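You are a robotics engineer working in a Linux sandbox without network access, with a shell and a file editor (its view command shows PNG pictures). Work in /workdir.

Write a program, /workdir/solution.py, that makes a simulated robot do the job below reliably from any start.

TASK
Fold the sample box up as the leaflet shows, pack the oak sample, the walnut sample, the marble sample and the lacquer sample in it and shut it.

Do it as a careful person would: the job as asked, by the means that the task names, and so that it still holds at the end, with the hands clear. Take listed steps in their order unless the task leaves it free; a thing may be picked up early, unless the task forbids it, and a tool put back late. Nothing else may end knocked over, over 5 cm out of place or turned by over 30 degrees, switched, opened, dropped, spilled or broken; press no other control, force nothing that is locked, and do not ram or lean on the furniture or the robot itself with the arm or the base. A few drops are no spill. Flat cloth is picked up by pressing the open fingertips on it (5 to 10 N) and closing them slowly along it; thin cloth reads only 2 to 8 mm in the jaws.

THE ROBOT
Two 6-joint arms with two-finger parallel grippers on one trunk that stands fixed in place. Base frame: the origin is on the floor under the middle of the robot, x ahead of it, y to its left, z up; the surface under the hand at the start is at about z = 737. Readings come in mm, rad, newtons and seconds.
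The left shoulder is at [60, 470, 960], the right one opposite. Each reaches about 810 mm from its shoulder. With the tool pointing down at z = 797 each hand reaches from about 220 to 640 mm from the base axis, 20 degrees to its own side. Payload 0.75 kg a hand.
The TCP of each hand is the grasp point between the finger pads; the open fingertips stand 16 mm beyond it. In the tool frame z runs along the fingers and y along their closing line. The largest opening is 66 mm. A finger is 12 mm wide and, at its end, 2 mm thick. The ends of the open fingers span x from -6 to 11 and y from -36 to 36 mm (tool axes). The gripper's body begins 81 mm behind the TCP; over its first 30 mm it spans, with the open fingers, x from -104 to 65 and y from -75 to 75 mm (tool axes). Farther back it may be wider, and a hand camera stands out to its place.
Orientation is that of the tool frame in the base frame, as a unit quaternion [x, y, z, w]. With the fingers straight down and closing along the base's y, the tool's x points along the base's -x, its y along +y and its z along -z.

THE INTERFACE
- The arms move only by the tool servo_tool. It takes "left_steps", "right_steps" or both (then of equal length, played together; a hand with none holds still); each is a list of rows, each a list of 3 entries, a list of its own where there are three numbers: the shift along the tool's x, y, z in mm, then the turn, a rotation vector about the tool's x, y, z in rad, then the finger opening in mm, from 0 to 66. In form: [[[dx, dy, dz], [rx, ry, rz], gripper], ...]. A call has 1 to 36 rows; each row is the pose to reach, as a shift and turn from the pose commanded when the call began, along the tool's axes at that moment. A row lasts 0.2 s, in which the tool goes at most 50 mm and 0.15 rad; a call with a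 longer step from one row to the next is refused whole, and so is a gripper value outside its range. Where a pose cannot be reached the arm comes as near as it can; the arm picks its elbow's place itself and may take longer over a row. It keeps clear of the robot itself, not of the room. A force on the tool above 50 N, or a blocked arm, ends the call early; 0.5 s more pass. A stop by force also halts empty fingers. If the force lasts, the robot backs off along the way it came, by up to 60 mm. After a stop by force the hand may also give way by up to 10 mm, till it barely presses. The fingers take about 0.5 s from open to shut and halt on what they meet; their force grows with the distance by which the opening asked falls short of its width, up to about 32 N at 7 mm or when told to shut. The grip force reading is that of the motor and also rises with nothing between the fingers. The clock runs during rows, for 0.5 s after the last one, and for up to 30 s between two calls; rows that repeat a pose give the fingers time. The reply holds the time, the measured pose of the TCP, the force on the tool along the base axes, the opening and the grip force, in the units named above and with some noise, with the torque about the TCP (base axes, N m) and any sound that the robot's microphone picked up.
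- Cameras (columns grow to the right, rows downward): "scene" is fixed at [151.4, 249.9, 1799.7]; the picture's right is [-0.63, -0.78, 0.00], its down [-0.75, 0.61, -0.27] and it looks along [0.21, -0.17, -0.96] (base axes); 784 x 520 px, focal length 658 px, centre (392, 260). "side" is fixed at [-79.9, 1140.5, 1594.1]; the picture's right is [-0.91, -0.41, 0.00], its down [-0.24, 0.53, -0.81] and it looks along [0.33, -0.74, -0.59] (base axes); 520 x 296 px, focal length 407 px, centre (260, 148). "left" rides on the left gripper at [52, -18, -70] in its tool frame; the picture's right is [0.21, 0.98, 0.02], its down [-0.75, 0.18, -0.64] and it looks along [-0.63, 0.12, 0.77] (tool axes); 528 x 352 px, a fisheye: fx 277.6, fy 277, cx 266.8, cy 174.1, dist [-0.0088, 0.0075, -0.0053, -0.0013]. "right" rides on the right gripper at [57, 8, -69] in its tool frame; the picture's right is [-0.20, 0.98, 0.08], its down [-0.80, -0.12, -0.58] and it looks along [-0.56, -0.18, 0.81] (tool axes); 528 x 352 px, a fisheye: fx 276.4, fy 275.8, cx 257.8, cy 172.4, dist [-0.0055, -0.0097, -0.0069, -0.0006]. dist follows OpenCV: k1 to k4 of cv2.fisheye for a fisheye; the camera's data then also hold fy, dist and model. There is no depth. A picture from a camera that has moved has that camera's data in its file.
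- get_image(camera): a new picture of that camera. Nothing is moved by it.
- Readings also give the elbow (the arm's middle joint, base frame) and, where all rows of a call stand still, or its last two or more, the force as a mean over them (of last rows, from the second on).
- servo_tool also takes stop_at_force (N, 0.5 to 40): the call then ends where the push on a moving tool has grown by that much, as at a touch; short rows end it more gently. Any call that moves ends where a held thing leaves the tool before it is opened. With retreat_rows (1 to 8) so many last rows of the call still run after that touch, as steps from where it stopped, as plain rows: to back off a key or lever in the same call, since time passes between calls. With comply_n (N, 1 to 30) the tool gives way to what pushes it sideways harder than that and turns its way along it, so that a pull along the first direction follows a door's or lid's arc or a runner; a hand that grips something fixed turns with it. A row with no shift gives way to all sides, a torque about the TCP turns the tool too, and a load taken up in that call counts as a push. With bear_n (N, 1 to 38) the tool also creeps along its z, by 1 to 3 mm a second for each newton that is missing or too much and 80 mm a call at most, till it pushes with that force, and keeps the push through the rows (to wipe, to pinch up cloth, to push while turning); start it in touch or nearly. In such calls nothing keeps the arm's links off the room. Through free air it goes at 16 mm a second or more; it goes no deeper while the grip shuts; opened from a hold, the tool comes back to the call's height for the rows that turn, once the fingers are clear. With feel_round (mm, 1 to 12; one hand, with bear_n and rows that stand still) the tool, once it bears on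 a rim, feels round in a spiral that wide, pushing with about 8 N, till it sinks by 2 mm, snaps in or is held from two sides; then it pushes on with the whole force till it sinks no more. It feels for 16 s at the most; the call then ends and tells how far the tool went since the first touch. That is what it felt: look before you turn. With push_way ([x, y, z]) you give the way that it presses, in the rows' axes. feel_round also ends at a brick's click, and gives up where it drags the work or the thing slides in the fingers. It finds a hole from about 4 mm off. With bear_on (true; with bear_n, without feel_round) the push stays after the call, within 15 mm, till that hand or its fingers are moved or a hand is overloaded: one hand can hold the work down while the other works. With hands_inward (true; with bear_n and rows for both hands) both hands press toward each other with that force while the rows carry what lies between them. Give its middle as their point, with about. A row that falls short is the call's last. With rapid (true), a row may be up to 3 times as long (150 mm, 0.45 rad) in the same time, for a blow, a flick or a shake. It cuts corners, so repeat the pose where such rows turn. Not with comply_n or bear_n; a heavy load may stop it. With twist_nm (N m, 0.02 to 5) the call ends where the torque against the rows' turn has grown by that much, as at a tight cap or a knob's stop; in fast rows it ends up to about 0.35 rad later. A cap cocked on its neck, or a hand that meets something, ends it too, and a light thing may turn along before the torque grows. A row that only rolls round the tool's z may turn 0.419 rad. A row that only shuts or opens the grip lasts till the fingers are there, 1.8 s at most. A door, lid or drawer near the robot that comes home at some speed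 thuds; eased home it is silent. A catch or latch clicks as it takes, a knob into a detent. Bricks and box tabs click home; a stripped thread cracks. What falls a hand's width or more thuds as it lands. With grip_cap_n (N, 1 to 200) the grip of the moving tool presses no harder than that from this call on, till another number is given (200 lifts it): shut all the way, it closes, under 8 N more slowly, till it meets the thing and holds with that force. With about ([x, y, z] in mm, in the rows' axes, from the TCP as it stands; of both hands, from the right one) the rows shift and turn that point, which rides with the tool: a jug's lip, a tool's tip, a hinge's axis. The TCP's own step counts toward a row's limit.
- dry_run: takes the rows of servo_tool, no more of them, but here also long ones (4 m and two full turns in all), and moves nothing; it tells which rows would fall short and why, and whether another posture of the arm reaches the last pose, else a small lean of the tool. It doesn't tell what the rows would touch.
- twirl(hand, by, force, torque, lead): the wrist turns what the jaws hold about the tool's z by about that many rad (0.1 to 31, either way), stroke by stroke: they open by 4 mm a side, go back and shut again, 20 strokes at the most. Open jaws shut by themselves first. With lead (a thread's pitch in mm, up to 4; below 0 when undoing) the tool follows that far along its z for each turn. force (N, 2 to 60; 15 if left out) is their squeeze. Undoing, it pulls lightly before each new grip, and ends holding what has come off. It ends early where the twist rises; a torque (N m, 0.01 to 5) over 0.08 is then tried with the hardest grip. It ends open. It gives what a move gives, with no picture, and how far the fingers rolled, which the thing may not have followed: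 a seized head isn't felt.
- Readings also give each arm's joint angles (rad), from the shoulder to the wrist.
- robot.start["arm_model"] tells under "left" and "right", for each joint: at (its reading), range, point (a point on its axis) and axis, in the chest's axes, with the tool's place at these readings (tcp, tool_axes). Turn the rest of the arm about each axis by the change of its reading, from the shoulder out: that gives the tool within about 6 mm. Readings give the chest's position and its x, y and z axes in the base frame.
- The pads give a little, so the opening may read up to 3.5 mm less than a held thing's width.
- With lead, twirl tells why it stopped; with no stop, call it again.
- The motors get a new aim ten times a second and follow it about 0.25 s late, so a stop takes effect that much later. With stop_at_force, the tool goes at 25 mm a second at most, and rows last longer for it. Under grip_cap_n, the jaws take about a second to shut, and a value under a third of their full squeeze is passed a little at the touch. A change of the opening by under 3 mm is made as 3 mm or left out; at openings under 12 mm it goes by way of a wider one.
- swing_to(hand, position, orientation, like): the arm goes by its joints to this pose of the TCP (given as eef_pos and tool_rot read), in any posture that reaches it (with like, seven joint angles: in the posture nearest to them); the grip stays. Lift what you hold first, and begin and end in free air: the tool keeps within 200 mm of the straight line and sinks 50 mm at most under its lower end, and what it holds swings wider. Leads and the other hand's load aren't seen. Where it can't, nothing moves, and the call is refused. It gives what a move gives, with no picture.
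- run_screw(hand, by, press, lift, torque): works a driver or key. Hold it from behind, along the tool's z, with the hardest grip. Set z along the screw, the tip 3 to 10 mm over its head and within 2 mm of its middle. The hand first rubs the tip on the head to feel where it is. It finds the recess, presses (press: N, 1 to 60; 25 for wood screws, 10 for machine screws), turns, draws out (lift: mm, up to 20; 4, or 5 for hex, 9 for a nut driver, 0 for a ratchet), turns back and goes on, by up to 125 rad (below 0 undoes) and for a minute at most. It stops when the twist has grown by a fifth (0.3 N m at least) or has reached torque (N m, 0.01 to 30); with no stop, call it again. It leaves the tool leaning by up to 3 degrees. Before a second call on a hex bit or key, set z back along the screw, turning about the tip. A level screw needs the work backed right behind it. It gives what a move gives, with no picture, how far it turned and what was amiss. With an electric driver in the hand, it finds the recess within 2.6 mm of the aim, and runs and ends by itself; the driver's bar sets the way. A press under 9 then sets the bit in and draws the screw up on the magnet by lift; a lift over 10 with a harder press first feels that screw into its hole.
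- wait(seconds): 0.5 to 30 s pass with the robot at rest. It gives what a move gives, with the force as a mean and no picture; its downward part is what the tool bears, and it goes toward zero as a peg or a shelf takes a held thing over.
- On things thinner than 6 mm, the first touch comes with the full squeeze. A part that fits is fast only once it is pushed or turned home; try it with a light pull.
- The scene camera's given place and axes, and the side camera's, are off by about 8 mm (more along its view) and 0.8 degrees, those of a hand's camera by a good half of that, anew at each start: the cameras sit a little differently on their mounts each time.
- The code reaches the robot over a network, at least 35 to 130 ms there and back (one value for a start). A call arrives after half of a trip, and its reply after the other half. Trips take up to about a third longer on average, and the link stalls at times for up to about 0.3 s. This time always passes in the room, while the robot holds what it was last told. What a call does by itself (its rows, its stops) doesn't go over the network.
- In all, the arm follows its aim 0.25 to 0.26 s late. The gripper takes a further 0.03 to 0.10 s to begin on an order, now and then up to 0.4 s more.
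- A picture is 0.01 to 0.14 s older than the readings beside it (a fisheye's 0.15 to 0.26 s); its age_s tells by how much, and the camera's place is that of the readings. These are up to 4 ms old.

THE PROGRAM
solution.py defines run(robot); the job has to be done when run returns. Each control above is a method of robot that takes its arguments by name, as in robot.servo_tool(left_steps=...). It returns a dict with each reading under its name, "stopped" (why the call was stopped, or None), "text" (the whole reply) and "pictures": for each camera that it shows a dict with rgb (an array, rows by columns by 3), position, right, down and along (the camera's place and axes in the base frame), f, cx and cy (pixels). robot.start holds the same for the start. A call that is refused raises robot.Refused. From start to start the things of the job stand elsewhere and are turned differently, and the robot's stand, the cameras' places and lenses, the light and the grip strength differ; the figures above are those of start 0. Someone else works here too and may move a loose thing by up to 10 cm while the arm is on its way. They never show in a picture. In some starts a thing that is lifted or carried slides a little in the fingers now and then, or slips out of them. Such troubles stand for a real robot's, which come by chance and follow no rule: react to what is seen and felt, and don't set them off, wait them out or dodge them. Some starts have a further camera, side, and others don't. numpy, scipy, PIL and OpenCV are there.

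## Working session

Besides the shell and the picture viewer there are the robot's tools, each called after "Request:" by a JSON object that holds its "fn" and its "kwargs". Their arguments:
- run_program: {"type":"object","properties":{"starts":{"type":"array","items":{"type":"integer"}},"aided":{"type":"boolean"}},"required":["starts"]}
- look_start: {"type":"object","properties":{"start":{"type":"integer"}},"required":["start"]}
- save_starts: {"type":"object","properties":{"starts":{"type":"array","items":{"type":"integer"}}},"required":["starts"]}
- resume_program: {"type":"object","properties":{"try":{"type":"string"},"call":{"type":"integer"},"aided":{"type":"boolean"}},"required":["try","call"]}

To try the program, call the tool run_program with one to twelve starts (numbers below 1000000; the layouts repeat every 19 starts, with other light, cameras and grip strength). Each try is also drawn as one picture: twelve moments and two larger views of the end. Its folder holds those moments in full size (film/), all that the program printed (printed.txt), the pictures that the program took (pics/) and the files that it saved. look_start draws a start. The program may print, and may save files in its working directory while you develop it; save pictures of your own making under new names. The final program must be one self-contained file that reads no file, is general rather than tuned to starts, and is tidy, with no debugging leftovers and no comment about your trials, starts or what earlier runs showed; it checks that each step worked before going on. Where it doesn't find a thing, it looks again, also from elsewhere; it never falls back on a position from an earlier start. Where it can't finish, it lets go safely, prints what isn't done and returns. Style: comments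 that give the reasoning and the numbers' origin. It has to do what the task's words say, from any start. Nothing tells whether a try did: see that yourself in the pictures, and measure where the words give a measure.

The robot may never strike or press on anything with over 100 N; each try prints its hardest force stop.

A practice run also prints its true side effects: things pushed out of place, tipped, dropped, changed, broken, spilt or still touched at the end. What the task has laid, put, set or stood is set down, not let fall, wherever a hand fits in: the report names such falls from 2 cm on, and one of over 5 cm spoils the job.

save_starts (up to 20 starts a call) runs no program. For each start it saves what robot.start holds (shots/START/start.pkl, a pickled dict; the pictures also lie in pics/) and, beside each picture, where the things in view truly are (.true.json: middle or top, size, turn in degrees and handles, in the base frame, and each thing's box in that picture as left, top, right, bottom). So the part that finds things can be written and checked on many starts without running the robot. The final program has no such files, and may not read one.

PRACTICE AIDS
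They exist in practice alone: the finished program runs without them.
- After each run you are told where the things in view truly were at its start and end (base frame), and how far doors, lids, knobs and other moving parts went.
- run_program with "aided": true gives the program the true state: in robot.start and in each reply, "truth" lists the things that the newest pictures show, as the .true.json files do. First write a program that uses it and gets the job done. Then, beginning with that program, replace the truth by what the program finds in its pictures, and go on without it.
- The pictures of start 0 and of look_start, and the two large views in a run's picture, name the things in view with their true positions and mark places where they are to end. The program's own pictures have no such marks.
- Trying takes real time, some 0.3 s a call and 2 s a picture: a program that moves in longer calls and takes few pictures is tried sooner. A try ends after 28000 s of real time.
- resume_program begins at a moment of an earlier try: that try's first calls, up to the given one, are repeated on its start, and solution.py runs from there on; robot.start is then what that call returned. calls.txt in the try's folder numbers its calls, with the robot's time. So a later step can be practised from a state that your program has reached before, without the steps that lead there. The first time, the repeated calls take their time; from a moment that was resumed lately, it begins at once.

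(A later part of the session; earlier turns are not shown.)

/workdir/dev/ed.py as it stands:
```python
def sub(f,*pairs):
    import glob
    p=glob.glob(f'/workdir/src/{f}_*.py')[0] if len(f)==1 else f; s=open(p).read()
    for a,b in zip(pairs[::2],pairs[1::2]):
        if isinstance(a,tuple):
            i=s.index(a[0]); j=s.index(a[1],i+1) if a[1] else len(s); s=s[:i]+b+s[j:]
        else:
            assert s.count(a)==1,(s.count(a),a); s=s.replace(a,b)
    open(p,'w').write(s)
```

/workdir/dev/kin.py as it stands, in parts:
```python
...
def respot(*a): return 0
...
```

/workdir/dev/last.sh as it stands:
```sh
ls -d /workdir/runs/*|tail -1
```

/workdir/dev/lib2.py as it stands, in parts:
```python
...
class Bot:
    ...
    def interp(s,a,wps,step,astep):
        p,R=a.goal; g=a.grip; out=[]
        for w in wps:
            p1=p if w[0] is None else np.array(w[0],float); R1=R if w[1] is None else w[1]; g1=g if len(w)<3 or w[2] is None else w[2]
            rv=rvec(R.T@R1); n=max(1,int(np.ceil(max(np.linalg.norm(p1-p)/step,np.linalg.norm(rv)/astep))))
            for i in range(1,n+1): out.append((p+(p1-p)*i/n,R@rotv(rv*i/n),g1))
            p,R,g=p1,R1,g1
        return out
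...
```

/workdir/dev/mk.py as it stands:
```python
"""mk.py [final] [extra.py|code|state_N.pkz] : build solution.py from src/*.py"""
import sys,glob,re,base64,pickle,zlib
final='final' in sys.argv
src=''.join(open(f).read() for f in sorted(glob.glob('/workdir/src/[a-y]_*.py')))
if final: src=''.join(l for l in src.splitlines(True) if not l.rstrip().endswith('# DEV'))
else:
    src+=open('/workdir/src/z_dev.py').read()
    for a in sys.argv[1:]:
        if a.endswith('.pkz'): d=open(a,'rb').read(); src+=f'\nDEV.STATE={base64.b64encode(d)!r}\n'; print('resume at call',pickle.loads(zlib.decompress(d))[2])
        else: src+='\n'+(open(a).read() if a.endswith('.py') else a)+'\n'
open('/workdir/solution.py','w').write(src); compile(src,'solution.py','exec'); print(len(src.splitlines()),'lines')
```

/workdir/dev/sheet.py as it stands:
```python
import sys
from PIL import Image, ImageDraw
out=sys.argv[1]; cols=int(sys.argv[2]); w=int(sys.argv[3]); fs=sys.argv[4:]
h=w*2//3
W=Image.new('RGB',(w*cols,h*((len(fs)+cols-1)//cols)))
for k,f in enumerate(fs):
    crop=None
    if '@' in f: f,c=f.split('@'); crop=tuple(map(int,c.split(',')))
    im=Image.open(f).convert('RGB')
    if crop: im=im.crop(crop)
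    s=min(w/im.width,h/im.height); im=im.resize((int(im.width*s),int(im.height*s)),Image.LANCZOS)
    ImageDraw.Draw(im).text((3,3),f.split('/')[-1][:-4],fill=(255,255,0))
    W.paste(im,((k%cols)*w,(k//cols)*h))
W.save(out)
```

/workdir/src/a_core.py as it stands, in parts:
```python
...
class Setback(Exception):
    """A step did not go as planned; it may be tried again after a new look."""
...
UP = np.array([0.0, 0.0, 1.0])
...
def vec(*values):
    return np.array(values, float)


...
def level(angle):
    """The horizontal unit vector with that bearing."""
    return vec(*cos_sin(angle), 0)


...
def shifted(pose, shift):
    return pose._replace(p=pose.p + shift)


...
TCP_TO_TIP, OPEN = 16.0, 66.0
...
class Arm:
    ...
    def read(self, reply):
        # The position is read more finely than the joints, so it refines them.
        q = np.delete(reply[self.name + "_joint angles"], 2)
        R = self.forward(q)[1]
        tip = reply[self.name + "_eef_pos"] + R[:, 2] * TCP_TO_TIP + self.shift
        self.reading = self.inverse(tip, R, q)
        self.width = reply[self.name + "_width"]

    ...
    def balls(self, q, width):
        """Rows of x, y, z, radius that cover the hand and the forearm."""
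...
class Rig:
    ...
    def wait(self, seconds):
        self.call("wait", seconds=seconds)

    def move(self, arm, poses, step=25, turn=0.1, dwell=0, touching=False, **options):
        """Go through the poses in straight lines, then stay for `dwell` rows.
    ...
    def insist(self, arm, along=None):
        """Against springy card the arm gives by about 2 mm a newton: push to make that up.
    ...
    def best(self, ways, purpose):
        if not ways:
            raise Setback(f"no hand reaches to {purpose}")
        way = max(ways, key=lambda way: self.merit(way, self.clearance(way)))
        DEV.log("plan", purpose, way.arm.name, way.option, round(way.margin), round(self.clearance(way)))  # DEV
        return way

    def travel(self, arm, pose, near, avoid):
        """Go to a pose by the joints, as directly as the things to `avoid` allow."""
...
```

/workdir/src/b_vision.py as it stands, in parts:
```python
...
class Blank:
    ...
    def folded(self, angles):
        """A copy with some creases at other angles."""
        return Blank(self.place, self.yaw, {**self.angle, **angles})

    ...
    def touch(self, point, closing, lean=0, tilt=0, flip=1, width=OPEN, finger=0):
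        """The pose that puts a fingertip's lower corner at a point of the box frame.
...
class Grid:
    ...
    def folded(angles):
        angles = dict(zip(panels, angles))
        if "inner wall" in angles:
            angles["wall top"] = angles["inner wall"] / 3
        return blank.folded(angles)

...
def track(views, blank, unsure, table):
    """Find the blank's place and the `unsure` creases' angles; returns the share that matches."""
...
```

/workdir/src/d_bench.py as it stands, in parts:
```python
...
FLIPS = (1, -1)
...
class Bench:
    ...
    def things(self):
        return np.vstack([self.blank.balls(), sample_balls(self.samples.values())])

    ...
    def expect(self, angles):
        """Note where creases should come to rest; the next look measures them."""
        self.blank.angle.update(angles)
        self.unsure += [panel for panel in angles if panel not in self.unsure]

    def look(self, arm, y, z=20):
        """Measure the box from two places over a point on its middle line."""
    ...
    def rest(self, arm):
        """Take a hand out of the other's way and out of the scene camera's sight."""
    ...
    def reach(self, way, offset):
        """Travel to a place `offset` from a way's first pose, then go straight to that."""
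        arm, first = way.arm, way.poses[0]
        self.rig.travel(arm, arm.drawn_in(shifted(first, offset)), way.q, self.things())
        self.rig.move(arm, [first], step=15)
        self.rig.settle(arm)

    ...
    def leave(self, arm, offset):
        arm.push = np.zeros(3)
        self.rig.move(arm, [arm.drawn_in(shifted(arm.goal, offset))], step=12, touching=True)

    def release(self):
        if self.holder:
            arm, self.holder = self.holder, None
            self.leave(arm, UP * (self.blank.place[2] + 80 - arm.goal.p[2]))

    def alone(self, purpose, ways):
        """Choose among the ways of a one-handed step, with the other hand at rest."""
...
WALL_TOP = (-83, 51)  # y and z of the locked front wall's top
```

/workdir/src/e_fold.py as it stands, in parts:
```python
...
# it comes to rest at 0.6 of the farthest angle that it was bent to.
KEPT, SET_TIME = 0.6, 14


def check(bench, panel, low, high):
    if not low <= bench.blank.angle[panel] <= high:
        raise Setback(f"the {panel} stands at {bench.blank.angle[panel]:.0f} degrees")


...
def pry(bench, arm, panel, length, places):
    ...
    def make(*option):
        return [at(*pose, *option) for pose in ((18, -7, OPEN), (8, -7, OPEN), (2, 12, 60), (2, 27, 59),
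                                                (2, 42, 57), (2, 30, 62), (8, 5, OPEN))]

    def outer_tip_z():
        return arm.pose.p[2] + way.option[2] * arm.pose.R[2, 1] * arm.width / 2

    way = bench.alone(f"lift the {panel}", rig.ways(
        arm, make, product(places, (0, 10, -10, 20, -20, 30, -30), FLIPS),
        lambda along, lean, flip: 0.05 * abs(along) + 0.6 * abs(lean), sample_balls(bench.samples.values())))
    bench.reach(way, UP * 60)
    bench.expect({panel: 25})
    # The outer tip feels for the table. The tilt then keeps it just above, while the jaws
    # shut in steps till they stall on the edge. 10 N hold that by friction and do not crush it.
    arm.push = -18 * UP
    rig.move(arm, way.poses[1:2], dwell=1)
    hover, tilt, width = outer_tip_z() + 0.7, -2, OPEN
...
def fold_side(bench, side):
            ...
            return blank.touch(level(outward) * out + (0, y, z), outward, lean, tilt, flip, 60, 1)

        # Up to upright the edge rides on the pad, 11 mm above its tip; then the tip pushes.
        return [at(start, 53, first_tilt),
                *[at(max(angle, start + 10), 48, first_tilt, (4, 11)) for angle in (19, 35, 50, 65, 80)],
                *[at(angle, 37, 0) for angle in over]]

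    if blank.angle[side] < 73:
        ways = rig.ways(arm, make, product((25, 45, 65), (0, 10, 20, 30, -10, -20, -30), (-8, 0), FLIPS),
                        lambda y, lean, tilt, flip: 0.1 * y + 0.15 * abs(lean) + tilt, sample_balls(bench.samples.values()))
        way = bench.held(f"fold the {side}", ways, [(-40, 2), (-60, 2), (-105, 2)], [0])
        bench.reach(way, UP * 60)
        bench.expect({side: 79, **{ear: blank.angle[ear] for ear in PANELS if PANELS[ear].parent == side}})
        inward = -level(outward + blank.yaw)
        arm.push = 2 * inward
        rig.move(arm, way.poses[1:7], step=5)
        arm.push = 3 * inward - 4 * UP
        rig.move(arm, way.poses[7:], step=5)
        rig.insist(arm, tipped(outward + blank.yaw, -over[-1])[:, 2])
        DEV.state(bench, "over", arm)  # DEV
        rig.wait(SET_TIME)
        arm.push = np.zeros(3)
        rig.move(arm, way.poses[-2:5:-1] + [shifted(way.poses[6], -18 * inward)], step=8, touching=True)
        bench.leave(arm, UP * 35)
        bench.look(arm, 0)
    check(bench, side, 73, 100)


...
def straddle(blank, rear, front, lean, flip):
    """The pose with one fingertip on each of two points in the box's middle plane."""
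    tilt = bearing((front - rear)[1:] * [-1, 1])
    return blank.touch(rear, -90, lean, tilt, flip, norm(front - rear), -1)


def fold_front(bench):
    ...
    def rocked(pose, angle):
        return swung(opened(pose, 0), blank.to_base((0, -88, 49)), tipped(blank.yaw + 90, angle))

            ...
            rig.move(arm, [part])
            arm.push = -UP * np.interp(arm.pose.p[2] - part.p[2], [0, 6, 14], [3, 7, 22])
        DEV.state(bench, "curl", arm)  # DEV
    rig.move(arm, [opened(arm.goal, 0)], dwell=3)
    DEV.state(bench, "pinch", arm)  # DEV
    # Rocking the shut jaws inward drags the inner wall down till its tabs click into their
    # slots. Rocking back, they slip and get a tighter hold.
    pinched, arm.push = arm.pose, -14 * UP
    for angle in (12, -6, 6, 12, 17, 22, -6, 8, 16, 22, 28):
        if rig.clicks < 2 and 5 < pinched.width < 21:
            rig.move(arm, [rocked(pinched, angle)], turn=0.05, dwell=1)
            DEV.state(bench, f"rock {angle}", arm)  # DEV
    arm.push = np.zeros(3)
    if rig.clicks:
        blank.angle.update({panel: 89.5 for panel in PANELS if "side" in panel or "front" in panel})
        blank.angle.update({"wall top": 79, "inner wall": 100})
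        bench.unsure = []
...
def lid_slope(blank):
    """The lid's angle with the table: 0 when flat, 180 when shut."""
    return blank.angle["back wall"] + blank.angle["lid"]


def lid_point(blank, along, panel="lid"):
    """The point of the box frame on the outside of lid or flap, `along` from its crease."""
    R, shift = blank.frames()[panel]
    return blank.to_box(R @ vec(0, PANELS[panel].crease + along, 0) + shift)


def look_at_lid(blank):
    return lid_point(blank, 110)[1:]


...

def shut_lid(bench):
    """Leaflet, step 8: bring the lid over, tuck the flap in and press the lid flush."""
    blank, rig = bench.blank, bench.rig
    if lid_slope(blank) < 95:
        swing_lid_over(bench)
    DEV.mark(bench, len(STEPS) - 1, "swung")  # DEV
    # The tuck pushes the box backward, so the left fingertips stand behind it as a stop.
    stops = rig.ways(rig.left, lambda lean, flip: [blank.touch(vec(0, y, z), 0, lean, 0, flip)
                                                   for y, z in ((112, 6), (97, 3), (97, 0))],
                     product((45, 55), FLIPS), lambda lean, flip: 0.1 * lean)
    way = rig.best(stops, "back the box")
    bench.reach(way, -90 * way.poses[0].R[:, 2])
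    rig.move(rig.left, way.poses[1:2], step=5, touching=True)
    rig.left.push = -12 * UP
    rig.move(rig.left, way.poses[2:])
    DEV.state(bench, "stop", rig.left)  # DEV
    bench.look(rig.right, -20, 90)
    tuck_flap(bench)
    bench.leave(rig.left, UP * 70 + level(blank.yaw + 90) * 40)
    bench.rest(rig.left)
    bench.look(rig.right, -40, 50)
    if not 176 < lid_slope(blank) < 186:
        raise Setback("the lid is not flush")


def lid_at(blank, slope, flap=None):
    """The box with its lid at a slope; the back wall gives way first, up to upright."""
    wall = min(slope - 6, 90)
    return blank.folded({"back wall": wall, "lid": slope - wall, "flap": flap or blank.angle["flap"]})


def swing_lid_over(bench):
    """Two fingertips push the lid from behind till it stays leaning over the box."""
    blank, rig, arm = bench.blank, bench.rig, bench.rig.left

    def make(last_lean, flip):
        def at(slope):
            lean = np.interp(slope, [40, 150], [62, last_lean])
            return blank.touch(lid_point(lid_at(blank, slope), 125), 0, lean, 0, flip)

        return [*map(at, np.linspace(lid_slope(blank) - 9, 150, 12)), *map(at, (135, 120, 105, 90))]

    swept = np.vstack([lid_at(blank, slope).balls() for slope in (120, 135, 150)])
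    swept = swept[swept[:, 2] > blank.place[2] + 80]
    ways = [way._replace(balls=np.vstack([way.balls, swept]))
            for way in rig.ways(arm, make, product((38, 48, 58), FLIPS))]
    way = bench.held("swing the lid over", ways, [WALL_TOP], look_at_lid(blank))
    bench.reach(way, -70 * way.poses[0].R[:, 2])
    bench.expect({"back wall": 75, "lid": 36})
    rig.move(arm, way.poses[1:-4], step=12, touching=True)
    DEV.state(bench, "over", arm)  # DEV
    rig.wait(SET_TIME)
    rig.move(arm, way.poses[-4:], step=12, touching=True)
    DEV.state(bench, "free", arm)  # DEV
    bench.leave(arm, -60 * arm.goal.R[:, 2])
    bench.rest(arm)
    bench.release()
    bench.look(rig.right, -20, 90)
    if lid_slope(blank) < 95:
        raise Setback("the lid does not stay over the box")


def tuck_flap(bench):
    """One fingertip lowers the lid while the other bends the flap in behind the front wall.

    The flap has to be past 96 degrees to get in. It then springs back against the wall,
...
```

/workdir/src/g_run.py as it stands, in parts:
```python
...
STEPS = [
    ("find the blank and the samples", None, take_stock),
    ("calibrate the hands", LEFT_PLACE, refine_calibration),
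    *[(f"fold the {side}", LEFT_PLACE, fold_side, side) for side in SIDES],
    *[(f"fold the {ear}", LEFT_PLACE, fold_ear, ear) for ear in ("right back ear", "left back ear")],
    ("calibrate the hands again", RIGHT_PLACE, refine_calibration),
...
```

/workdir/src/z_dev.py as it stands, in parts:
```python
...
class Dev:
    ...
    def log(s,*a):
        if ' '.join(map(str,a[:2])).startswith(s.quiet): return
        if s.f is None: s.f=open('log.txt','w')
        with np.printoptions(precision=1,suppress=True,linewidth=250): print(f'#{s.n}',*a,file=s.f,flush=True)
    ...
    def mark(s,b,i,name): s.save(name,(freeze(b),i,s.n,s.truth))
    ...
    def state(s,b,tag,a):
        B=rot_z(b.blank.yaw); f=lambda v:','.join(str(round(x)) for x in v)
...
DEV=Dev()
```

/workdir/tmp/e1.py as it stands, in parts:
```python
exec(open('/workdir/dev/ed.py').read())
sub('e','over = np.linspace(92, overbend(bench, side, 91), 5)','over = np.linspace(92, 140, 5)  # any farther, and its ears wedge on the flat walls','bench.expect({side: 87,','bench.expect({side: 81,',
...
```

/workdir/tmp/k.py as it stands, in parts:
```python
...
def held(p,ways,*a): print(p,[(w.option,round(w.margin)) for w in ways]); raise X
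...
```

```bash
cd /workdir && R=$(dev/last.sh); cut -c1-170 $R/log.txt | grep -vE "shut [0-9]|goal|held thing|sample|gripped|put lag| grip " | sed -E 's/WT=.*IW=[0-9]+(\(est [0-9]+\))?//'; ls $R/pics | grep png | tail -8| tr '\n' ' '
```

```text
#556 ===== 11 fold the right wing t=0
#556 held fold the right wing (-18, -1) 22 ((0, 2), 0, 0, 1, 66.0) 29 22 False
#565   look 0.90 [391. -51.] 1 err 1,-2,0,-1 FW=90  BW=38 FL=4 RS=89 LS=89 LFE=90 RBE=92 LBE=93
#570   over lag 3,2,-2 push 0,0,0 w2.2 err 1,-2,0,-1 L=-3 FL=-20 RW=147
#577   look 0.92 [391. -50.] 1 err 1,-1,0,-1  FL=-6(est -1)
#577 ===== 12 fold the left wing t=1290
#577 held fold the left wing (18, -1) 23 ((0, 2), 0, 0, 1, 66.0) 30 23 True
#582   over lag 1,-1,0 push 0,0,0 w2.0 err 1,-2,0,-1 FL=-18 LW=148
#589   look 0.90 [390. -50.] 1 err 0,-2,0,-1  FL=-6
#589 ===== 13 fold the flap t=1342
#589 held fold the flap (0, 1) 33 ((0, 2), 0, 0, 1, 66.0) 30 32 True
#596   over lag 1,0,0 push 0,0,0 w2.0 err 0,-2,0,-1 L=-0 FL=112 LW=89
#603   look 0.95 [391. -50.] 1 err 1,-2,0,-1  BW=34 FL=66
#676 ===== 18 shut the box t=1515
#676 held swing the lid over (38, -1) 41 ((-83, 51), 0, 50, -1, 66.0) 21 20 False
#685   look 0.89 [390. -50.] 1 err 0,-2,0,-1  L=-1(est 3)
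#689   over lag 2,0,4 push 0,0,0 w65.8 err 0,-2,0,-1 L=57
#691   free lag 0,-1,2 push 0,0,0 w65.8 err 0,-2,0,-1 L=38
#698   look 0.75 [390. -51.] 1 err -1,-3,0,-1  L=31
#698 SETBACK the lid does not stay over the box
#703   look 0.78 [390. -51.] 1 err -2,-3,0,-1 
#703 held swing the lid over (58, -1) 47 ((-83, 51), 0, 50, 1, 66.0) 21 20 False
#710   look 0.91 [391. -51.] 1 err 0,-3,0,-1  BW=48
#715   over lag 0,-2,3 push 0,0,0 w66.0 err 0,-3,0,-1 L=60
#717   free lag 2,-2,1 push 0,0,0 w65.8 err 0,-3,0,-1 L=40
#725   look 0.76 [389. -51.] 1 err -2,-3,0,-1  L=33
#725 SETBACK the lid does not stay over the box
761_right.png 763_right.png 766_right.png 768_right.png 773_left.png 776_left.png 789_right.png 791_right.png 
```

```bash
cd /workdir && python3 - <<'E'
exec(open('/workdir/dev/ed.py').read())
sub('e',('''    for angle in (12, -6, 6, 12''','''    arm.push = np.zeros(3)
    if rig.clicks:'''),'''    for back, forth in ((0, 14), (-6, 18), (-4, 18), (-6, 24), (-4, 18)):
        locked = rig.clicks > 1
        if 5 < pinched.width < 21:
            rig.move(arm, [rocked(pinched, back), rocked(pinched, forth)], turn=0.05, dwell=3)
            DEV.state(bench, f"rock {forth}", arm)  # DEV
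        if locked:  # the stroke after the click takes the tabs fully home
            break
''',
('def shut_lid(bench):',''),'''def lid_at(blank, slope, flap=None):
    """The box with its lid at a slope; the back wall gives way first, up to upright."""
    wall = min(slope - max(blank.angle["lid"], 6), 90)
    return blank.folded({"back wall": wall, "lid": slope - wall, "flap": flap or blank.angle["flap"]})


AJAR = 150  # the lid's slope at which the wings are in and the flap is well above the wall


def shut_lid(bench):
    """Leaflet, step 8: bring the lid over, tuck the flap in and press the lid flush."""
    blank, rig = bench.blank, bench.rig
    if lid_slope(blank) < 168:
        swing_lid_over(bench)
        DEV.mark(bench, len(STEPS) - 1, "swung")  # DEV
        tuck_flap(bench)
    else:
        press_lid(bench)
    bench.look(rig.right, -40, 50)
    if not 177 < lid_slope(blank) < 186:
        raise Setback("the lid is not flush")


def swing_lid_over(bench):
    """Two left fingertips push the lid over from behind, and keep it ajar."""
    blank, rig, arm = bench.blank, bench.rig, bench.rig.left

    def make(last_lean, flip):
        return [blank.touch(lid_point(lid_at(blank, slope), 95), 0, np.interp(slope, [40, AJAR], [62, last_lean]), 0, flip)
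                for slope in np.linspace(min(lid_slope(blank), AJAR) - 10, AJAR, 12)]

    swept = np.vstack([lid_at(blank, slope).balls() for slope in (120, 135, AJAR)])
    swept = swept[swept[:, 2] > blank.place[2] + 80]
    ways = [way._replace(balls=np.vstack([way.balls, swept]))
            for way in rig.ways(arm, make, product((48, 58), FLIPS))]
    way = bench.held("swing the lid over", ways, [WALL_TOP], look_at_lid(blank))
    bench.reach(way, -70 * way.poses[0].R[:, 2])
    bench.expect({"back wall": 88, "lid": AJAR - 90})
    rig.move(arm, way.poses[1:], step=10, touching=True)
    DEV.state(bench, "over", arm)  # DEV
    bench.leave(bench.holder, -50 * bench.holder.goal.R[:, 2])
    bench.release()
    bench.look(rig.right, -70, 70)


def tuck_flap(bench):
    """One right fingertip takes the lid over, the other bends the flap in behind the front wall.

    The flap has to be past 96 degrees to get in. It then springs back against the wall,
    which holds the lid shut.
    """
    blank, rig, arm, stop = bench.blank, bench.rig, bench.rig.right, bench.rig.left

    def make(lean, flip):
        def on_lid(slope):
            return blank.touch(lid_point(lid_at(blank, slope), 140), -90, lean, -18, flip, OPEN, -1)

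        def on_both(slope, flap):
            box = lid_at(blank, slope, flap)
            return straddle(blank, lid_point(box, 140), lid_point(box, 23, "flap"), lean, flip)

        return [on_lid(AJAR - 7), on_lid(158),
                on_both(158, 70), on_both(158, 95), on_both(158, 118), on_both(165, 118), on_both(171, 112),
                *pressing(blank, lean, flip)]

    def behind(lean, flip):
        return [blank.touch(vec(0, y, z), 0, lean, 0, flip) for y, z in ((112, 6), (97, 3), (97, 0))]

    way = rig.best(rig.ways(arm, make, product(LEANS, FLIPS), lambda lean, flip: 0.4 * abs(lean)), "tuck the flap in")
    backing = rig.best(rig.ways(stop, behind, product((45, 55), FLIPS), lambda lean, flip: 0.1 * lean), "back the box")
    bench.reach(way, -30 * way.poses[0].R[:, 2])
    bench.expect({"back wall": 90, "lid": 68})
    rig.move(arm, way.poses[1:2], step=6, touching=True, grip_cap_n=200)
    DEV.state(bench, "low", arm)  # DEV
    # The tuck pushes the box backward, so the left fingertips go and stand behind it.
    bench.leave(stop, -70 * stop.goal.R[:, 2])
    bench.reach(backing, -70 * backing.poses[0].R[:, 2])
    rig.move(stop, backing.poses[1:2], step=5, touching=True)
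    stop.push = -12 * UP
    rig.move(stop, backing.poses[2:])
    DEV.state(bench, "stop", stop)  # DEV
    arm.push = 5 * level(blank.yaw + 90) - 2 * UP
    rig.move(arm, way.poses[2:5], step=4, dwell=2)
    rig.insist(arm)
    DEV.state(bench, "bent", arm)  # DEV
    rig.move(arm, way.poses[5:7], step=4)
    DEV.state(bench, "in", arm)  # DEV
    press_flush(bench, way)
    bench.leave(stop, -70 * stop.goal.R[:, 2])
    bench.rest(stop)


def pressing(blank, lean, flip):
    """One fingertip on the lid and one on the front wall, since the lid has no stop of its own."""
    return [straddle(blank, vec(0, -53, lid), vec(0, -83, wall), lean, flip) for lid, wall in ((64, 56), (51, 51))]


def press_lid(bench):
    """Press down a lid that has crept up with its flap still in."""
    way = bench.alone("press the lid", bench.rig.ways(
        bench.rig.right, lambda lean, flip: pressing(bench.blank, lean, flip), product(LEANS, FLIPS),
        lambda lean, flip: 0.4 * abs(lean)))
    bench.rig.travel(way.arm, shifted(way.poses[0], UP * 45), way.q, bench.things())
    press_flush(bench, way)


def press_flush(bench, way):
    rig, arm = bench.rig, way.arm
    arm.push = -6 * UP
    rig.move(arm, way.poses[-2:], step=4)
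    rig.insist(arm, UP)
    DEV.state(bench, "flush", arm)  # DEV
    rig.wait(SET_TIME)
    bench.blank.angle["flap"] = 90
    bench.expect({"back wall": 90, "lid": 90})
    bench.leave(arm, UP * 50)
''','''KEPT, SET_TIME = 0.6, 14
''','''KEPT, SET_TIME = 0.6, 14
LEANS = (0, 10, -10, 20, -20, 30, -30)
''')
s=open('/workdir/src/e_fold.py').read()
i=s.index('def check'); s=s[:i]+s[i:].replace('(0, 10, -10, 20, -20, 30, -30)','LEANS').replace('(0, 10, 20, 30, -10, -20, -30)','LEANS')
open('/workdir/src/e_fold.py','w').write(s)
E
python3 dev/mk.py runs/079_start14/state_18.pkz "DEV.patience=1;DEV.tips=True"
```

```text
resume at call 676
2293 lines
```

Request:
{"fn": "resume_program", "kwargs": {"try": "079_start14", "call": 676, "aided": true}}

```text
start 14: the program ran to its end; ended at 1628 s after 44 calls; force stops 0; side effects: none; picture: runs/080_start14/film.png
truly, at the start (base frame, mm): sample box middle [399.0, 244.0, 738.0], turned 7.0 degrees; oak sample middle [419.0, -22.0, 746.0], turned 65.0 degrees; sample box inside top [399.0, 246.0, 740.0], turned 7.0 degrees; walnut sample middle [294.0, -173.0, 746.0], turned -64.0 degrees; marble sample middle [284.0, -68.0, 746.0], turned 9.0 degrees; lacquer sample middle [429.0, -147.0, 746.0], turned 75.0 degrees; sample box front wall middle [413.0, 134.0, 738.0], turned to -0.0 degrees (shut 90.0, open 0.0); sample box wall top middle [417.0, 107.0, 738.0], turned to -0.0 degrees (shut 90.0, open 0.0); sample box left front ear middle [299.0, 118.0, 738.0], turned to -0.0 degrees (shut 90.0, open 0.0); sample box inner wall middle [420.0, 80.0, 738.0], turned to 0.0 degrees (shut 90.0, open 0.0); sample box left side middle [285.0, 229.0, 738.0], turned to 0.0 degrees (shut 90.0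, open 0.0); sample box right front ear middle [528.0, 147.0, 738.0], turned to -0.0 degrees (shut 90.0, open 0.0); sample box right side middle [514.0, 259.0, 738.0], turned to 0.0 degrees (shut 90.0, open 0.0); sample box back wall middle [385.0, 354.0, 738.0], turned to -0.0 degrees (shut 90.0, open 0.0); sample box left back ear middle [271.0, 339.0, 738.0], turned to 0.0 degrees (shut 90.0, open 0.0); sample box right back ear middle [500.0, 368.0, 738.0], turned to 0.0 degrees (shut 90.0, open 0.0)
truly, at the end (base frame, mm): sample box middle [392.0, -49.0, 738.0], turned 2.0 degrees; oak sample middle [424.0, -6.0, 749.0], turned -178.0 degrees; sample box inside top [392.0, -47.0, 740.0], turned 2.0 degrees; walnut sample middle [354.0, -9.0, 749.0], turned 2.0 degrees; marble sample middle [428.0, -75.0, 749.0], turned 1.0 degrees; lacquer sample middle [357.0, -78.0, 749.0], turned -178.0 degrees; sample box wall top middle [396.0, -133.0, 787.0], turned to 75.1 degrees (shut 90.0, open 0.0); sample box front wall middle [396.0, -136.0, 762.0], turned to 89.6 degrees (shut 90.0, open 0.0); sample box inner wall middle [395.0, -129.0, 764.0], turned to 103.8 degrees (shut 90.0, open 0.0); sample box lid flap middle [395.0, -124.0, 767.0], turned to 87.1 degrees (shut 90.0, open 0.0); sample box left side middle [301.0, -53.0, 762.0], turned to 89.2 degrees (shut 90.0, open 0.0); sample box left lid wing middle [305.0, -49.0, 768.0], turned to 88.9 degrees (shut 90.0, open 0.0); sample box lid middle [392.0, -42.0, 786.0], turned to 92.5 degrees (shut 90.0, open 0.0); sample box left back ear middle [324.0, 32.0, 762.0], turned to 89.4 degrees (shut 90.0, open 0.0); sample box back wall middle [389.0, 39.0, 762.0], turned to 87.3 degrees (shut 90.0, open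 0.0); leaflet middle [695.0, 407.0, 869.0], turned -88.0 degrees
truly, parts that move: sample box front wall turns from 90 (shut) to 0 (open) degrees: -0 at the start, -0 to 90.6 on the way, 89.6 at the end; sample box wall top turns from 90 (shut) to 0 (open) degrees: -0 at the start, -0 to 75.3 on the way, 75.1 at the end; sample box left front ear turns from 90 (shut) to 0 (open) degrees: -0 at the start, -0 to 90.1 on the way, 89.6 at the end; sample box inner wall turns from 90 (shut) to 0 (open) degrees: 0 at the start, 0 to 103.8 on the way, 103.8 at the end; sample box left side turns from 90 (shut) to 0 (open) degrees: 0 at the start, 0 to 89.2 on the way, 89.2 at the end; sample box right front ear turns from 90 (shut) to 0 (open) degrees: -0 at the start, -0 to -0 on the way, -0 at the end; sample box right side turns from 90 (shut) to 0 (open) degrees: 0 at the start, 0 to 89.2 on the way, 89.2 at the end; sample box back wall turns from 90 (shut) to 0 (open) degrees: -0 at the start, -0 to 90.6 on the way, 87.3 at the end
```

```bash
cd /workdir && R=$(dev/last.sh); cut -c1-190 $R/log.txt | grep -vE "shut [0-9]|goal|sample|gripped|put lag| grip " | sed -E 's/WT=.*IW=[0-9]+(\(est [0-9]+\))?//'; ls $R/pics | grep png | tail -8| tr '\n' ' '
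```

```text
#676 ===== 18 shut the box t=0
#676 held swing the lid over (48, -1) 28 ((-83, 51), 0, 50, -1, 66.0) 21 20 False
#684   look 0.86 [391. -50.] 1 err 1,-2,0,-1 FW=91  L=-1(est 3) FL=66 RS=89 LS=89 LFE=90 RBE=92 LBE=93 RW=88 LW=89
#689   over lag 1,0,2 push 0,0,0 w65.8 err 1,-2,0,-1 BW=91 L=57 [-31.5   1.5 104.8] [ 34.3   1.2 104.9]
#695   look 0.71 [391. -50.] 2 err 1,-2,0,0 
#695 plan tuck the flap in right (10, -1) 16 16
#695 plan back the box left (45, -1) 21 21
#698   low lag 0,2,0 push 0,0,0 w66.0 err 1,-2,0,0 L=66 [ -6.2 -41.  104.6] [  -6.  -103.8   84.1]
#704   stop lag 0,3,-4 push 0,0,-12 w65.8 err 0,-1,0,0  [-33.1  95.3   0.5] [32.7 95.3  0.4]
#707   bent lag -1,0,-2 push 2,5,0 w27.5 err 0,-1,0,0 BW=85 L=74 FL=110 RBE=89 LBE=89 [ -6.9 -42.8 102.6] [ -7.2 -64.5  85.7]
#708   in lag 1,1,2 push 2,5,0 w27.2 err -1,-1,0,0 L=84 [ -5.2 -51.5  74.9] [ -5.3 -69.7  54.7]
#711   flush lag -1,-1,-2 push 0,0,-3 w31.2 err -1,-1,0,0 BW=87 L=92 FL=87 [ -6.4 -53.6  50.1] [ -6.6 -84.8  50.2]
#719   look 0.75 [392. -52.] 2 err 0,-3,0,0  LBE=89(est 94)
748_left.png 750_left.png 759_right.png 761_right.png 784_right.png 786_right.png 
```

```bash
cd /workdir && R=$(dev/last.sh); python3 dev/sheet.py tmp/s.png 2 520 $R/pics/{759,761,784,786}_right.png
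```

```text
(no output)
```

View /workdir/tmp/s.png

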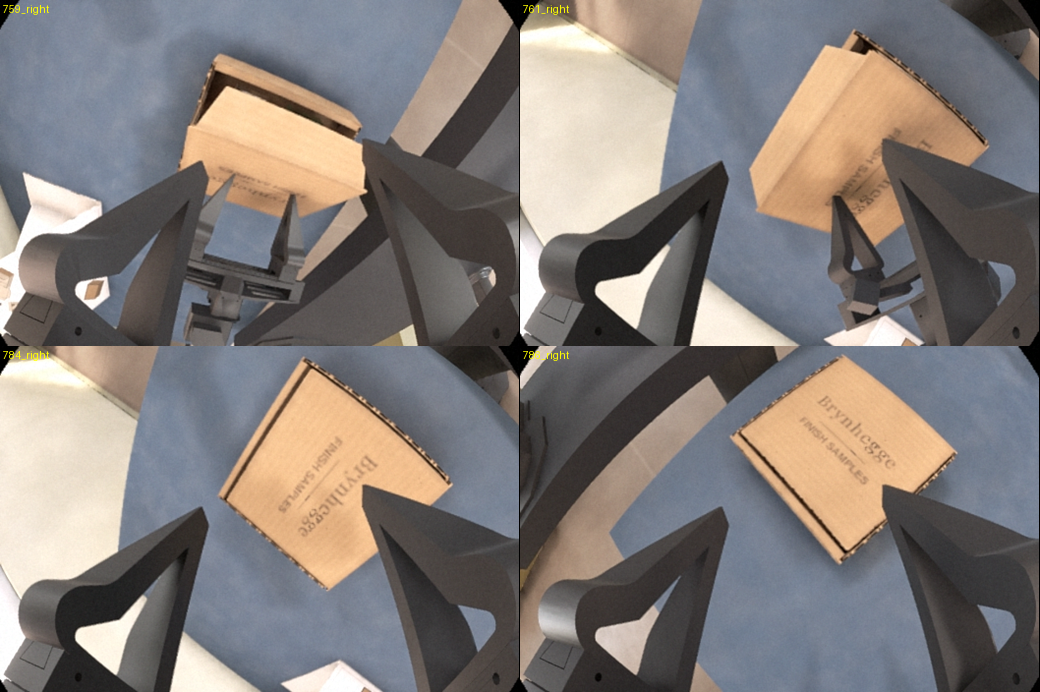

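```bash
cd /workdir && cat src/c_table.py; cat dev/kin.py dev/kin2.sh
```

```text
# ---------------------------------------------------------------- table and samples

def merged(views, grid, heights):
    """Map of 1 where things lie at all of the heights, -1 for bare table, 0 for unseen."""
    total = weights = 1e-9
    for view in views:
        places = [view.project(grid.at_height(z)) for z in heights]
        seen = np.all([sample_at(view.hidden, uv, 1) == 0 for uv in places], axis=0)
        # A near camera shows more detail.
        weight = seen * (view.focal[0] / norm(grid.at_height(heights[0]) - view.p)) ** 4
        total = total + weight * np.min([sample_at(view.thing, uv) for uv in places], axis=0)
        weights = weights + weight
    return np.float32(total / weights * (weights > 1e-6))


def largest_part(mask):
    labels, count = ndimage.label(mask)
    return labels == 1 + np.argmax(np.bincount(labels.ravel(), minlength=2)[1:]) if count else mask


class Table:
    """Where the table's top is, and what stands on it besides the blank and the samples."""

    def __init__(self, views, blank):
        grid = WORK_AREA
        self.z = blank.place[2]
        things = merged(views, grid, [self.z])
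        covered = ndimage.binary_dilation(filled(grid.uv(blank.rim()[0]), grid.shape))
        bare = ndimage.binary_opening(things < -0.3, iterations=2)
        bare &= largest_part(bare | ndimage.binary_dilation(covered, iterations=2))
        top = np.zeros(grid.shape, np.uint8)
        cv2.fillConvexPoly(top, cv2.convexHull(np.argwhere(bare | covered)[:, ::-1].astype(np.int32)), 1)
        # Distance from the table's edge, negative beyond it.
        self.inside = grid.cell * (ndimage.distance_transform_edt(top)
                                   - ndimage.distance_transform_edt(1 - top))
        # Whatever is wider than two samples is the leaflet's stand.
        stand = ndimage.binary_closing(things > 0.3, iterations=1) & (top > 0) & ~covered
        stand &= ndimage.binary_dilation(ndimage.binary_erosion(stand, iterations=10),
                                         np.ones((3, 3)), iterations=14)
        stand = ndimage.binary_fill_holes(stand)
        stand[-1, -1] = True  # so that distances exist even without a stand
        self.from_stand = grid.cell * ndimage.distance_transform_edt(~stand)
        # It rises by 265 mm over 193 mm, away from the blank.
        back = grid.cell * ndimage.distance_transform_edt(~covered)
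        heights = np.minimum(1.4 * (back - back[stand].min()), 265)
        self.obstacles = vec(*[(*grid.xy[i, j], self.z + z, 12)
                               for i, j in np.argwhere(stand) if i % 4 == j % 4 == 0 and back[i, j] < 300
                               for z in np.arange(heights[i, j] - 12, -13, -60)]).reshape(-1, 4)

    def bare(self, blank):
        """Points of the top that neither the blank nor the stand cover."""
        covered = filled(WORK_AREA.uv(blank.rim()[0]), WORK_AREA.shape)
        return WORK_AREA.at_height(self.z)[(self.inside > 5) & (self.from_stand > 10) & (covered == 0)][None]

    @staticmethod
    def read(distances, points):
        cells = np.round(WORK_AREA.uv(points)[..., ::-1]).astype(int)
        cells = np.clip(cells, 0, np.subtract(WORK_AREA.shape, 1))
        return distances[cells[..., 0], cells[..., 1]]


# `yaw` is the bearing of a sample's short sides, along which the jaws close on it.
Sample = namedtuple("Sample", "p yaw size colour score")
SAMPLE_SIZE = vec(47, 60, 18)
SAMPLE_AREA = Grid((150, -540), (780, 700), 3)
# Red and blue against green, and lightness against the table, as logarithms; these
# are means over pictures in various light. The order is the one of the task.
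SAMPLE_COLOURS = {"oak": vec(0.13, -0.32, 0.3), "walnut": vec(0.25, -0.26, -0.3),
                  "marble": vec(0, -0.03, 0.52), "lacquer": vec(-0.27, -0.16, 0.03)}


def sample_points(sample, offsets):
    """Points given along a sample's short side, its long side and up from its foot."""
    return sample.p + np.asarray(offsets, float) @ rot_z(sample.yaw).T


def sample_balls(samples):
    middles = [sample_points(sample, list(product((-13, 13), (-20, 0, 20), [5]))) for sample in samples]
    return np.vstack([NO_BALLS] + [np.column_stack([points, np.full(6, 16)]) for points in middles])


def spot_blocks(views, things, grid, z):
    """Blocks of a sample's size in a map of things, the best matches first."""
    offsets = Grid((-48, -48), (49, 49), grid.cell).xy
    shapes, scores = list(product((0.94, 1, 1.06, 1.12), range(0, 180, 4))), []
    for scale, yaw in shapes:
        outside = (abs(offsets @ rot_z(yaw)[:2, :2]) - SAMPLE_SIZE[:2] * scale / 2).max(axis=2)
        block, ring = np.interp(outside, [-2, 1], [1, 0]), np.interp(outside, [0, 2, 6, 8], [0, 1, 1, 0])
        scores.append(cv2.filter2D(things, -1, 0.65 * block / block.sum() - 0.35 * ring / ring.sum()))
    score, shape, found = np.max(scores, axis=0), np.argmax(scores, axis=0), []
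    while score.max() > 0.55:
        cell = np.unravel_index(score.argmax(), score.shape)
        scale, yaw = shapes[shape[cell]]
        sample = Sample(vec(*grid.xy[cell], z), yaw, SAMPLE_SIZE * scale, None, score.max())
        top = sample_points(sample, Grid((-16, -22), (17, 23), 4).at_height(SAMPLE_SIZE[2]))
        colours = np.vstack([view.seen_at(view.colour, top) for view in views])
        found.append(sample._replace(colour=np.median(colours, axis=0)))
        score[norm(grid.xy - sample.p[:2]) < 44] = 0
    return found


def spot_samples(views, table, blank, grid):
    """The samples that lie on the bare table."""
    things = merged(views, grid, [table.z + 2, table.z + SAMPLE_SIZE[2] - 2])
    elsewhere = ((table.read(table.inside, grid.xy) < -8) | (table.read(table.from_stand, grid.xy) == 0)
                 | (filled(grid.uv(blank.rim()[0]), grid.shape) > 0))
    things[elsewhere] = -0.2
    return spot_blocks(views, things, grid, table.z)


def name_samples(found, names):
    """Give each name to the block whose colour fits it, all names taken together."""
    unlike = vec(*[[norm((sample.colour - SAMPLE_COLOURS[name]) * [1, 1, 0.5]) + 0.5 * (1 - sample.score)
                    for sample in found] for name in names]).reshape(len(names), len(found))
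    return {names[i]: found[j] for i, j in zip(*linear_sum_assignment(unlike)) if unlike[i, j] < 0.45}
"""kinematic dry run: kin.py [-v] state files or layouts"""
exec(open('/workdir/dev/load.py').read())
import io
def send(s,arm,rows,longest,options):
    arm.command=rows[-1][0]; arm.reading=arm.goal_q-arm.offset; arm.width=rows[-1][1] or 50; DEV.t+=.2*len(rows)+.7; DEV.n+=1; s.clicks=2
Rig.send=send; Rig.pin_command=lambda s,a:None; Rig.wait=lambda s,t:setattr(DEV,'t',DEV.t+t)
Bench.picture=lambda s,a=None:None; Dev.state0=Dev.state; Bench.measure=lambda s,v:None; Bench.survey=lambda s,x:None; Dev.state=Dev.sample=Dev.save=lambda *a:None
Dev.state=lambda s,b,tag,a: s.log(tag) if tag.startswith("pushed") else None
def respot(*a): return 0
def check_packed(*a): pass
def go(b,tag):
    DEV.f=io.StringIO(); DEV.n=DEV.t=0; t0=time.time(); res='ok'
    for i,(what,place,step,*args) in list(enumerate(STEPS))[1:]:
        DEV.step(b,i,what)
        try: place and slide_box(b,place,25); step(b,*args)
        except (Setback,GiveUp) as e: res=f'FAIL {i} {what}: {e}'; open(f'/workdir/tmp/fail_{tag[-2:]}.pkz','wb').write(zlib.compress(pickle.dumps([freeze(b)]))); break
        if what=='fold the flap': b.blank.angle['back wall']=38
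    L=DEV.f.getvalue().splitlines(); print('##',tag,res,f't={DEV.t:.0f} n={DEV.n} cpu={time.time()-t0:.0f}')
    for l in L:
        if '-v' in sys.argv or re.search(PAT,l): print('  ',l)
PAT=([a[2:] for a in sys.argv if a[:2]=='-g']+['goal|tight|draw'])[0]
for a in sys.argv[1:]:
    if a[0]=='-': continue
    if a.isdigit():
        b=Bench(Fake(int(a))); b.table,b.blank,F=pickle.load(open('/workdir/tmp/tables.pkl','rb'))[int(a)]; b.samples=name_samples(F,list(SAMPLE_COLOURS)); b.rig.obstacles=b.table.obstacles; b.rig.table_z=b.table.z
        for arm in b.rig.arms: b.rest(arm)
    else: b=thaw(pickle.loads(zlib.decompress(open(a,'rb').read()))[0],{})
    go(b,a)
#!/bin/bash
# kin2.sh pattern items... (two processes)
p=$1; shift; a=("$@"); h=$(( (${#a[@]}+1)/2 ))
python3 /workdir/dev/kin.py "-g$p" "${a[@]:0:$h}" > /workdir/tmp/k1.txt 2>&1 &
python3 /workdir/dev/kin.py "-g$p" "${a[@]:$h}" > /workdir/tmp/k2.txt 2>&1; wait
cat /workdir/tmp/k1.txt /workdir/tmp/k2.txt | sed -E 's/([0-9]+)\.[0-9]*/\1/g; s/ +/ /g; s/ 7[0-9][0-9] ?\]/]/g; s/ 1 ?\] to/]>/g; s/^ #[0-9]+ //; s/pushed //' | cut -c1-150 | awk '/^##/{print ""; printf "%s\n", $0; next} {printf "%s | ", $0}'; echo
```

```bash
cd /workdir && python3 - <<'E'
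exec(open('/workdir/dev/ed.py').read())
sub('/workdir/dev/kin.py','def respot(*a): return 0','def respot(*a): return 0\ndef track(*a): return 1\nDev.before=Dev.after=Dev.moved=lambda *a:None')
E
time dev/kin2.sh "tight|draw|turn the" 0 1 2 3 4 5 6 7 8 9 10 11 12 13 14 15 16 17 18 | grep -v '^$'
```

```text
Traceback (most recent call last): |  File "/workdir/dev/kin.py", line 27, in <module> |  b=Bench(Fake(int(a))); b.table,b.blank,F=pickle.load(open('/workdir/tmp/tables.pkl','rb'))[int(a)]; b.samples=name_samples(F,list(SAMPLE_COLOURS)); b |  ~~~~~~~~~~~~~~~~~~~~~~~~~~~~~~~~~~~~~~~~~~~~~~~~~^^^^^^^^ | KeyError: 0 | 
## 10 ok t=1159 n=385 cpu=10
Traceback (most recent call last): |  File "/workdir/dev/kin.py", line 27, in <module> |  b=Bench(Fake(int(a))); b.table,b.blank,F=pickle.load(open('/workdir/tmp/tables.pkl','rb'))[int(a)]; b.samples=name_samples(F,list(SAMPLE_COLOURS)); b |  ~~~~~~~~~~~~~~~~~~~~~~~~~~~~~~~~~~~~~~~~~~~~~~~~~^^^^^^^^ | KeyError: 11 | 
real	0m11.142s
user	0m11.481s
sys	0m0.158s
```

```bash
cd /workdir && cat > dev/sum.py <<'E'
"""sum.py first_run_number [last] : compact summaries"""
import sys,glob,re
a=int(sys.argv[1]); z=int(sys.argv[2]) if sys.argv[2:] else 9999
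for d in sorted(glob.glob('/workdir/runs/*')):
    if not a<=int(d.split('/')[-1][:3])<=z: continue
    try: L=open(d+'/log.txt').read().splitlines()
    except OSError: print(d,'no log'); continue
    out=[]; step=0; low=1; pushes=0; e=0
    for l in L:
        w=l.split()
        if '=====' in l: step=w[2]
        elif 'SETBACK' in l: out.append(f"\n  [{step}]{w[0]} "+re.sub(r'stopped in row.*limit|\(the read.*','',l.split('SETBACK ')[1])[:70])
        elif w[1]=='look':
            if float(w[2])<0.65: out.append(f'[{step}]{w[0]} share {w[2]}')
            m=re.search(r'err (-?\d+),(-?\d+)',l)
            if m and int(step)>1: e=max(e,abs(int(m[1])),abs(int(m[2])))
        elif w[1]=='pushed': pushes+=1
        elif w[1]=='tight': out.append(f'[{step}]tight{max(map(int,re.findall(r"-?[0-9]+",l.split("[")[1])))}')
        elif w[1] in('over','pinch','rock','bent','flush'): out+= [(w[1][0] if w[1]!='over' else '')+x.replace('=','') for x in re.findall(r'\b(?:[LR][SW]|[LR][BF]E|FL)=1\d\d' if w[1] in('over','bent') else r'\bL=\d+' if w[1]=='flush' else r'WT=\d+',l)]
    print('##',d.split('/')[-1],'last step',step,'pushes',pushes,'maxerr',e,' '.join(out))
E
python3 dev/mk.py "DEV.patience=4"
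```

```text
2291 lines
```

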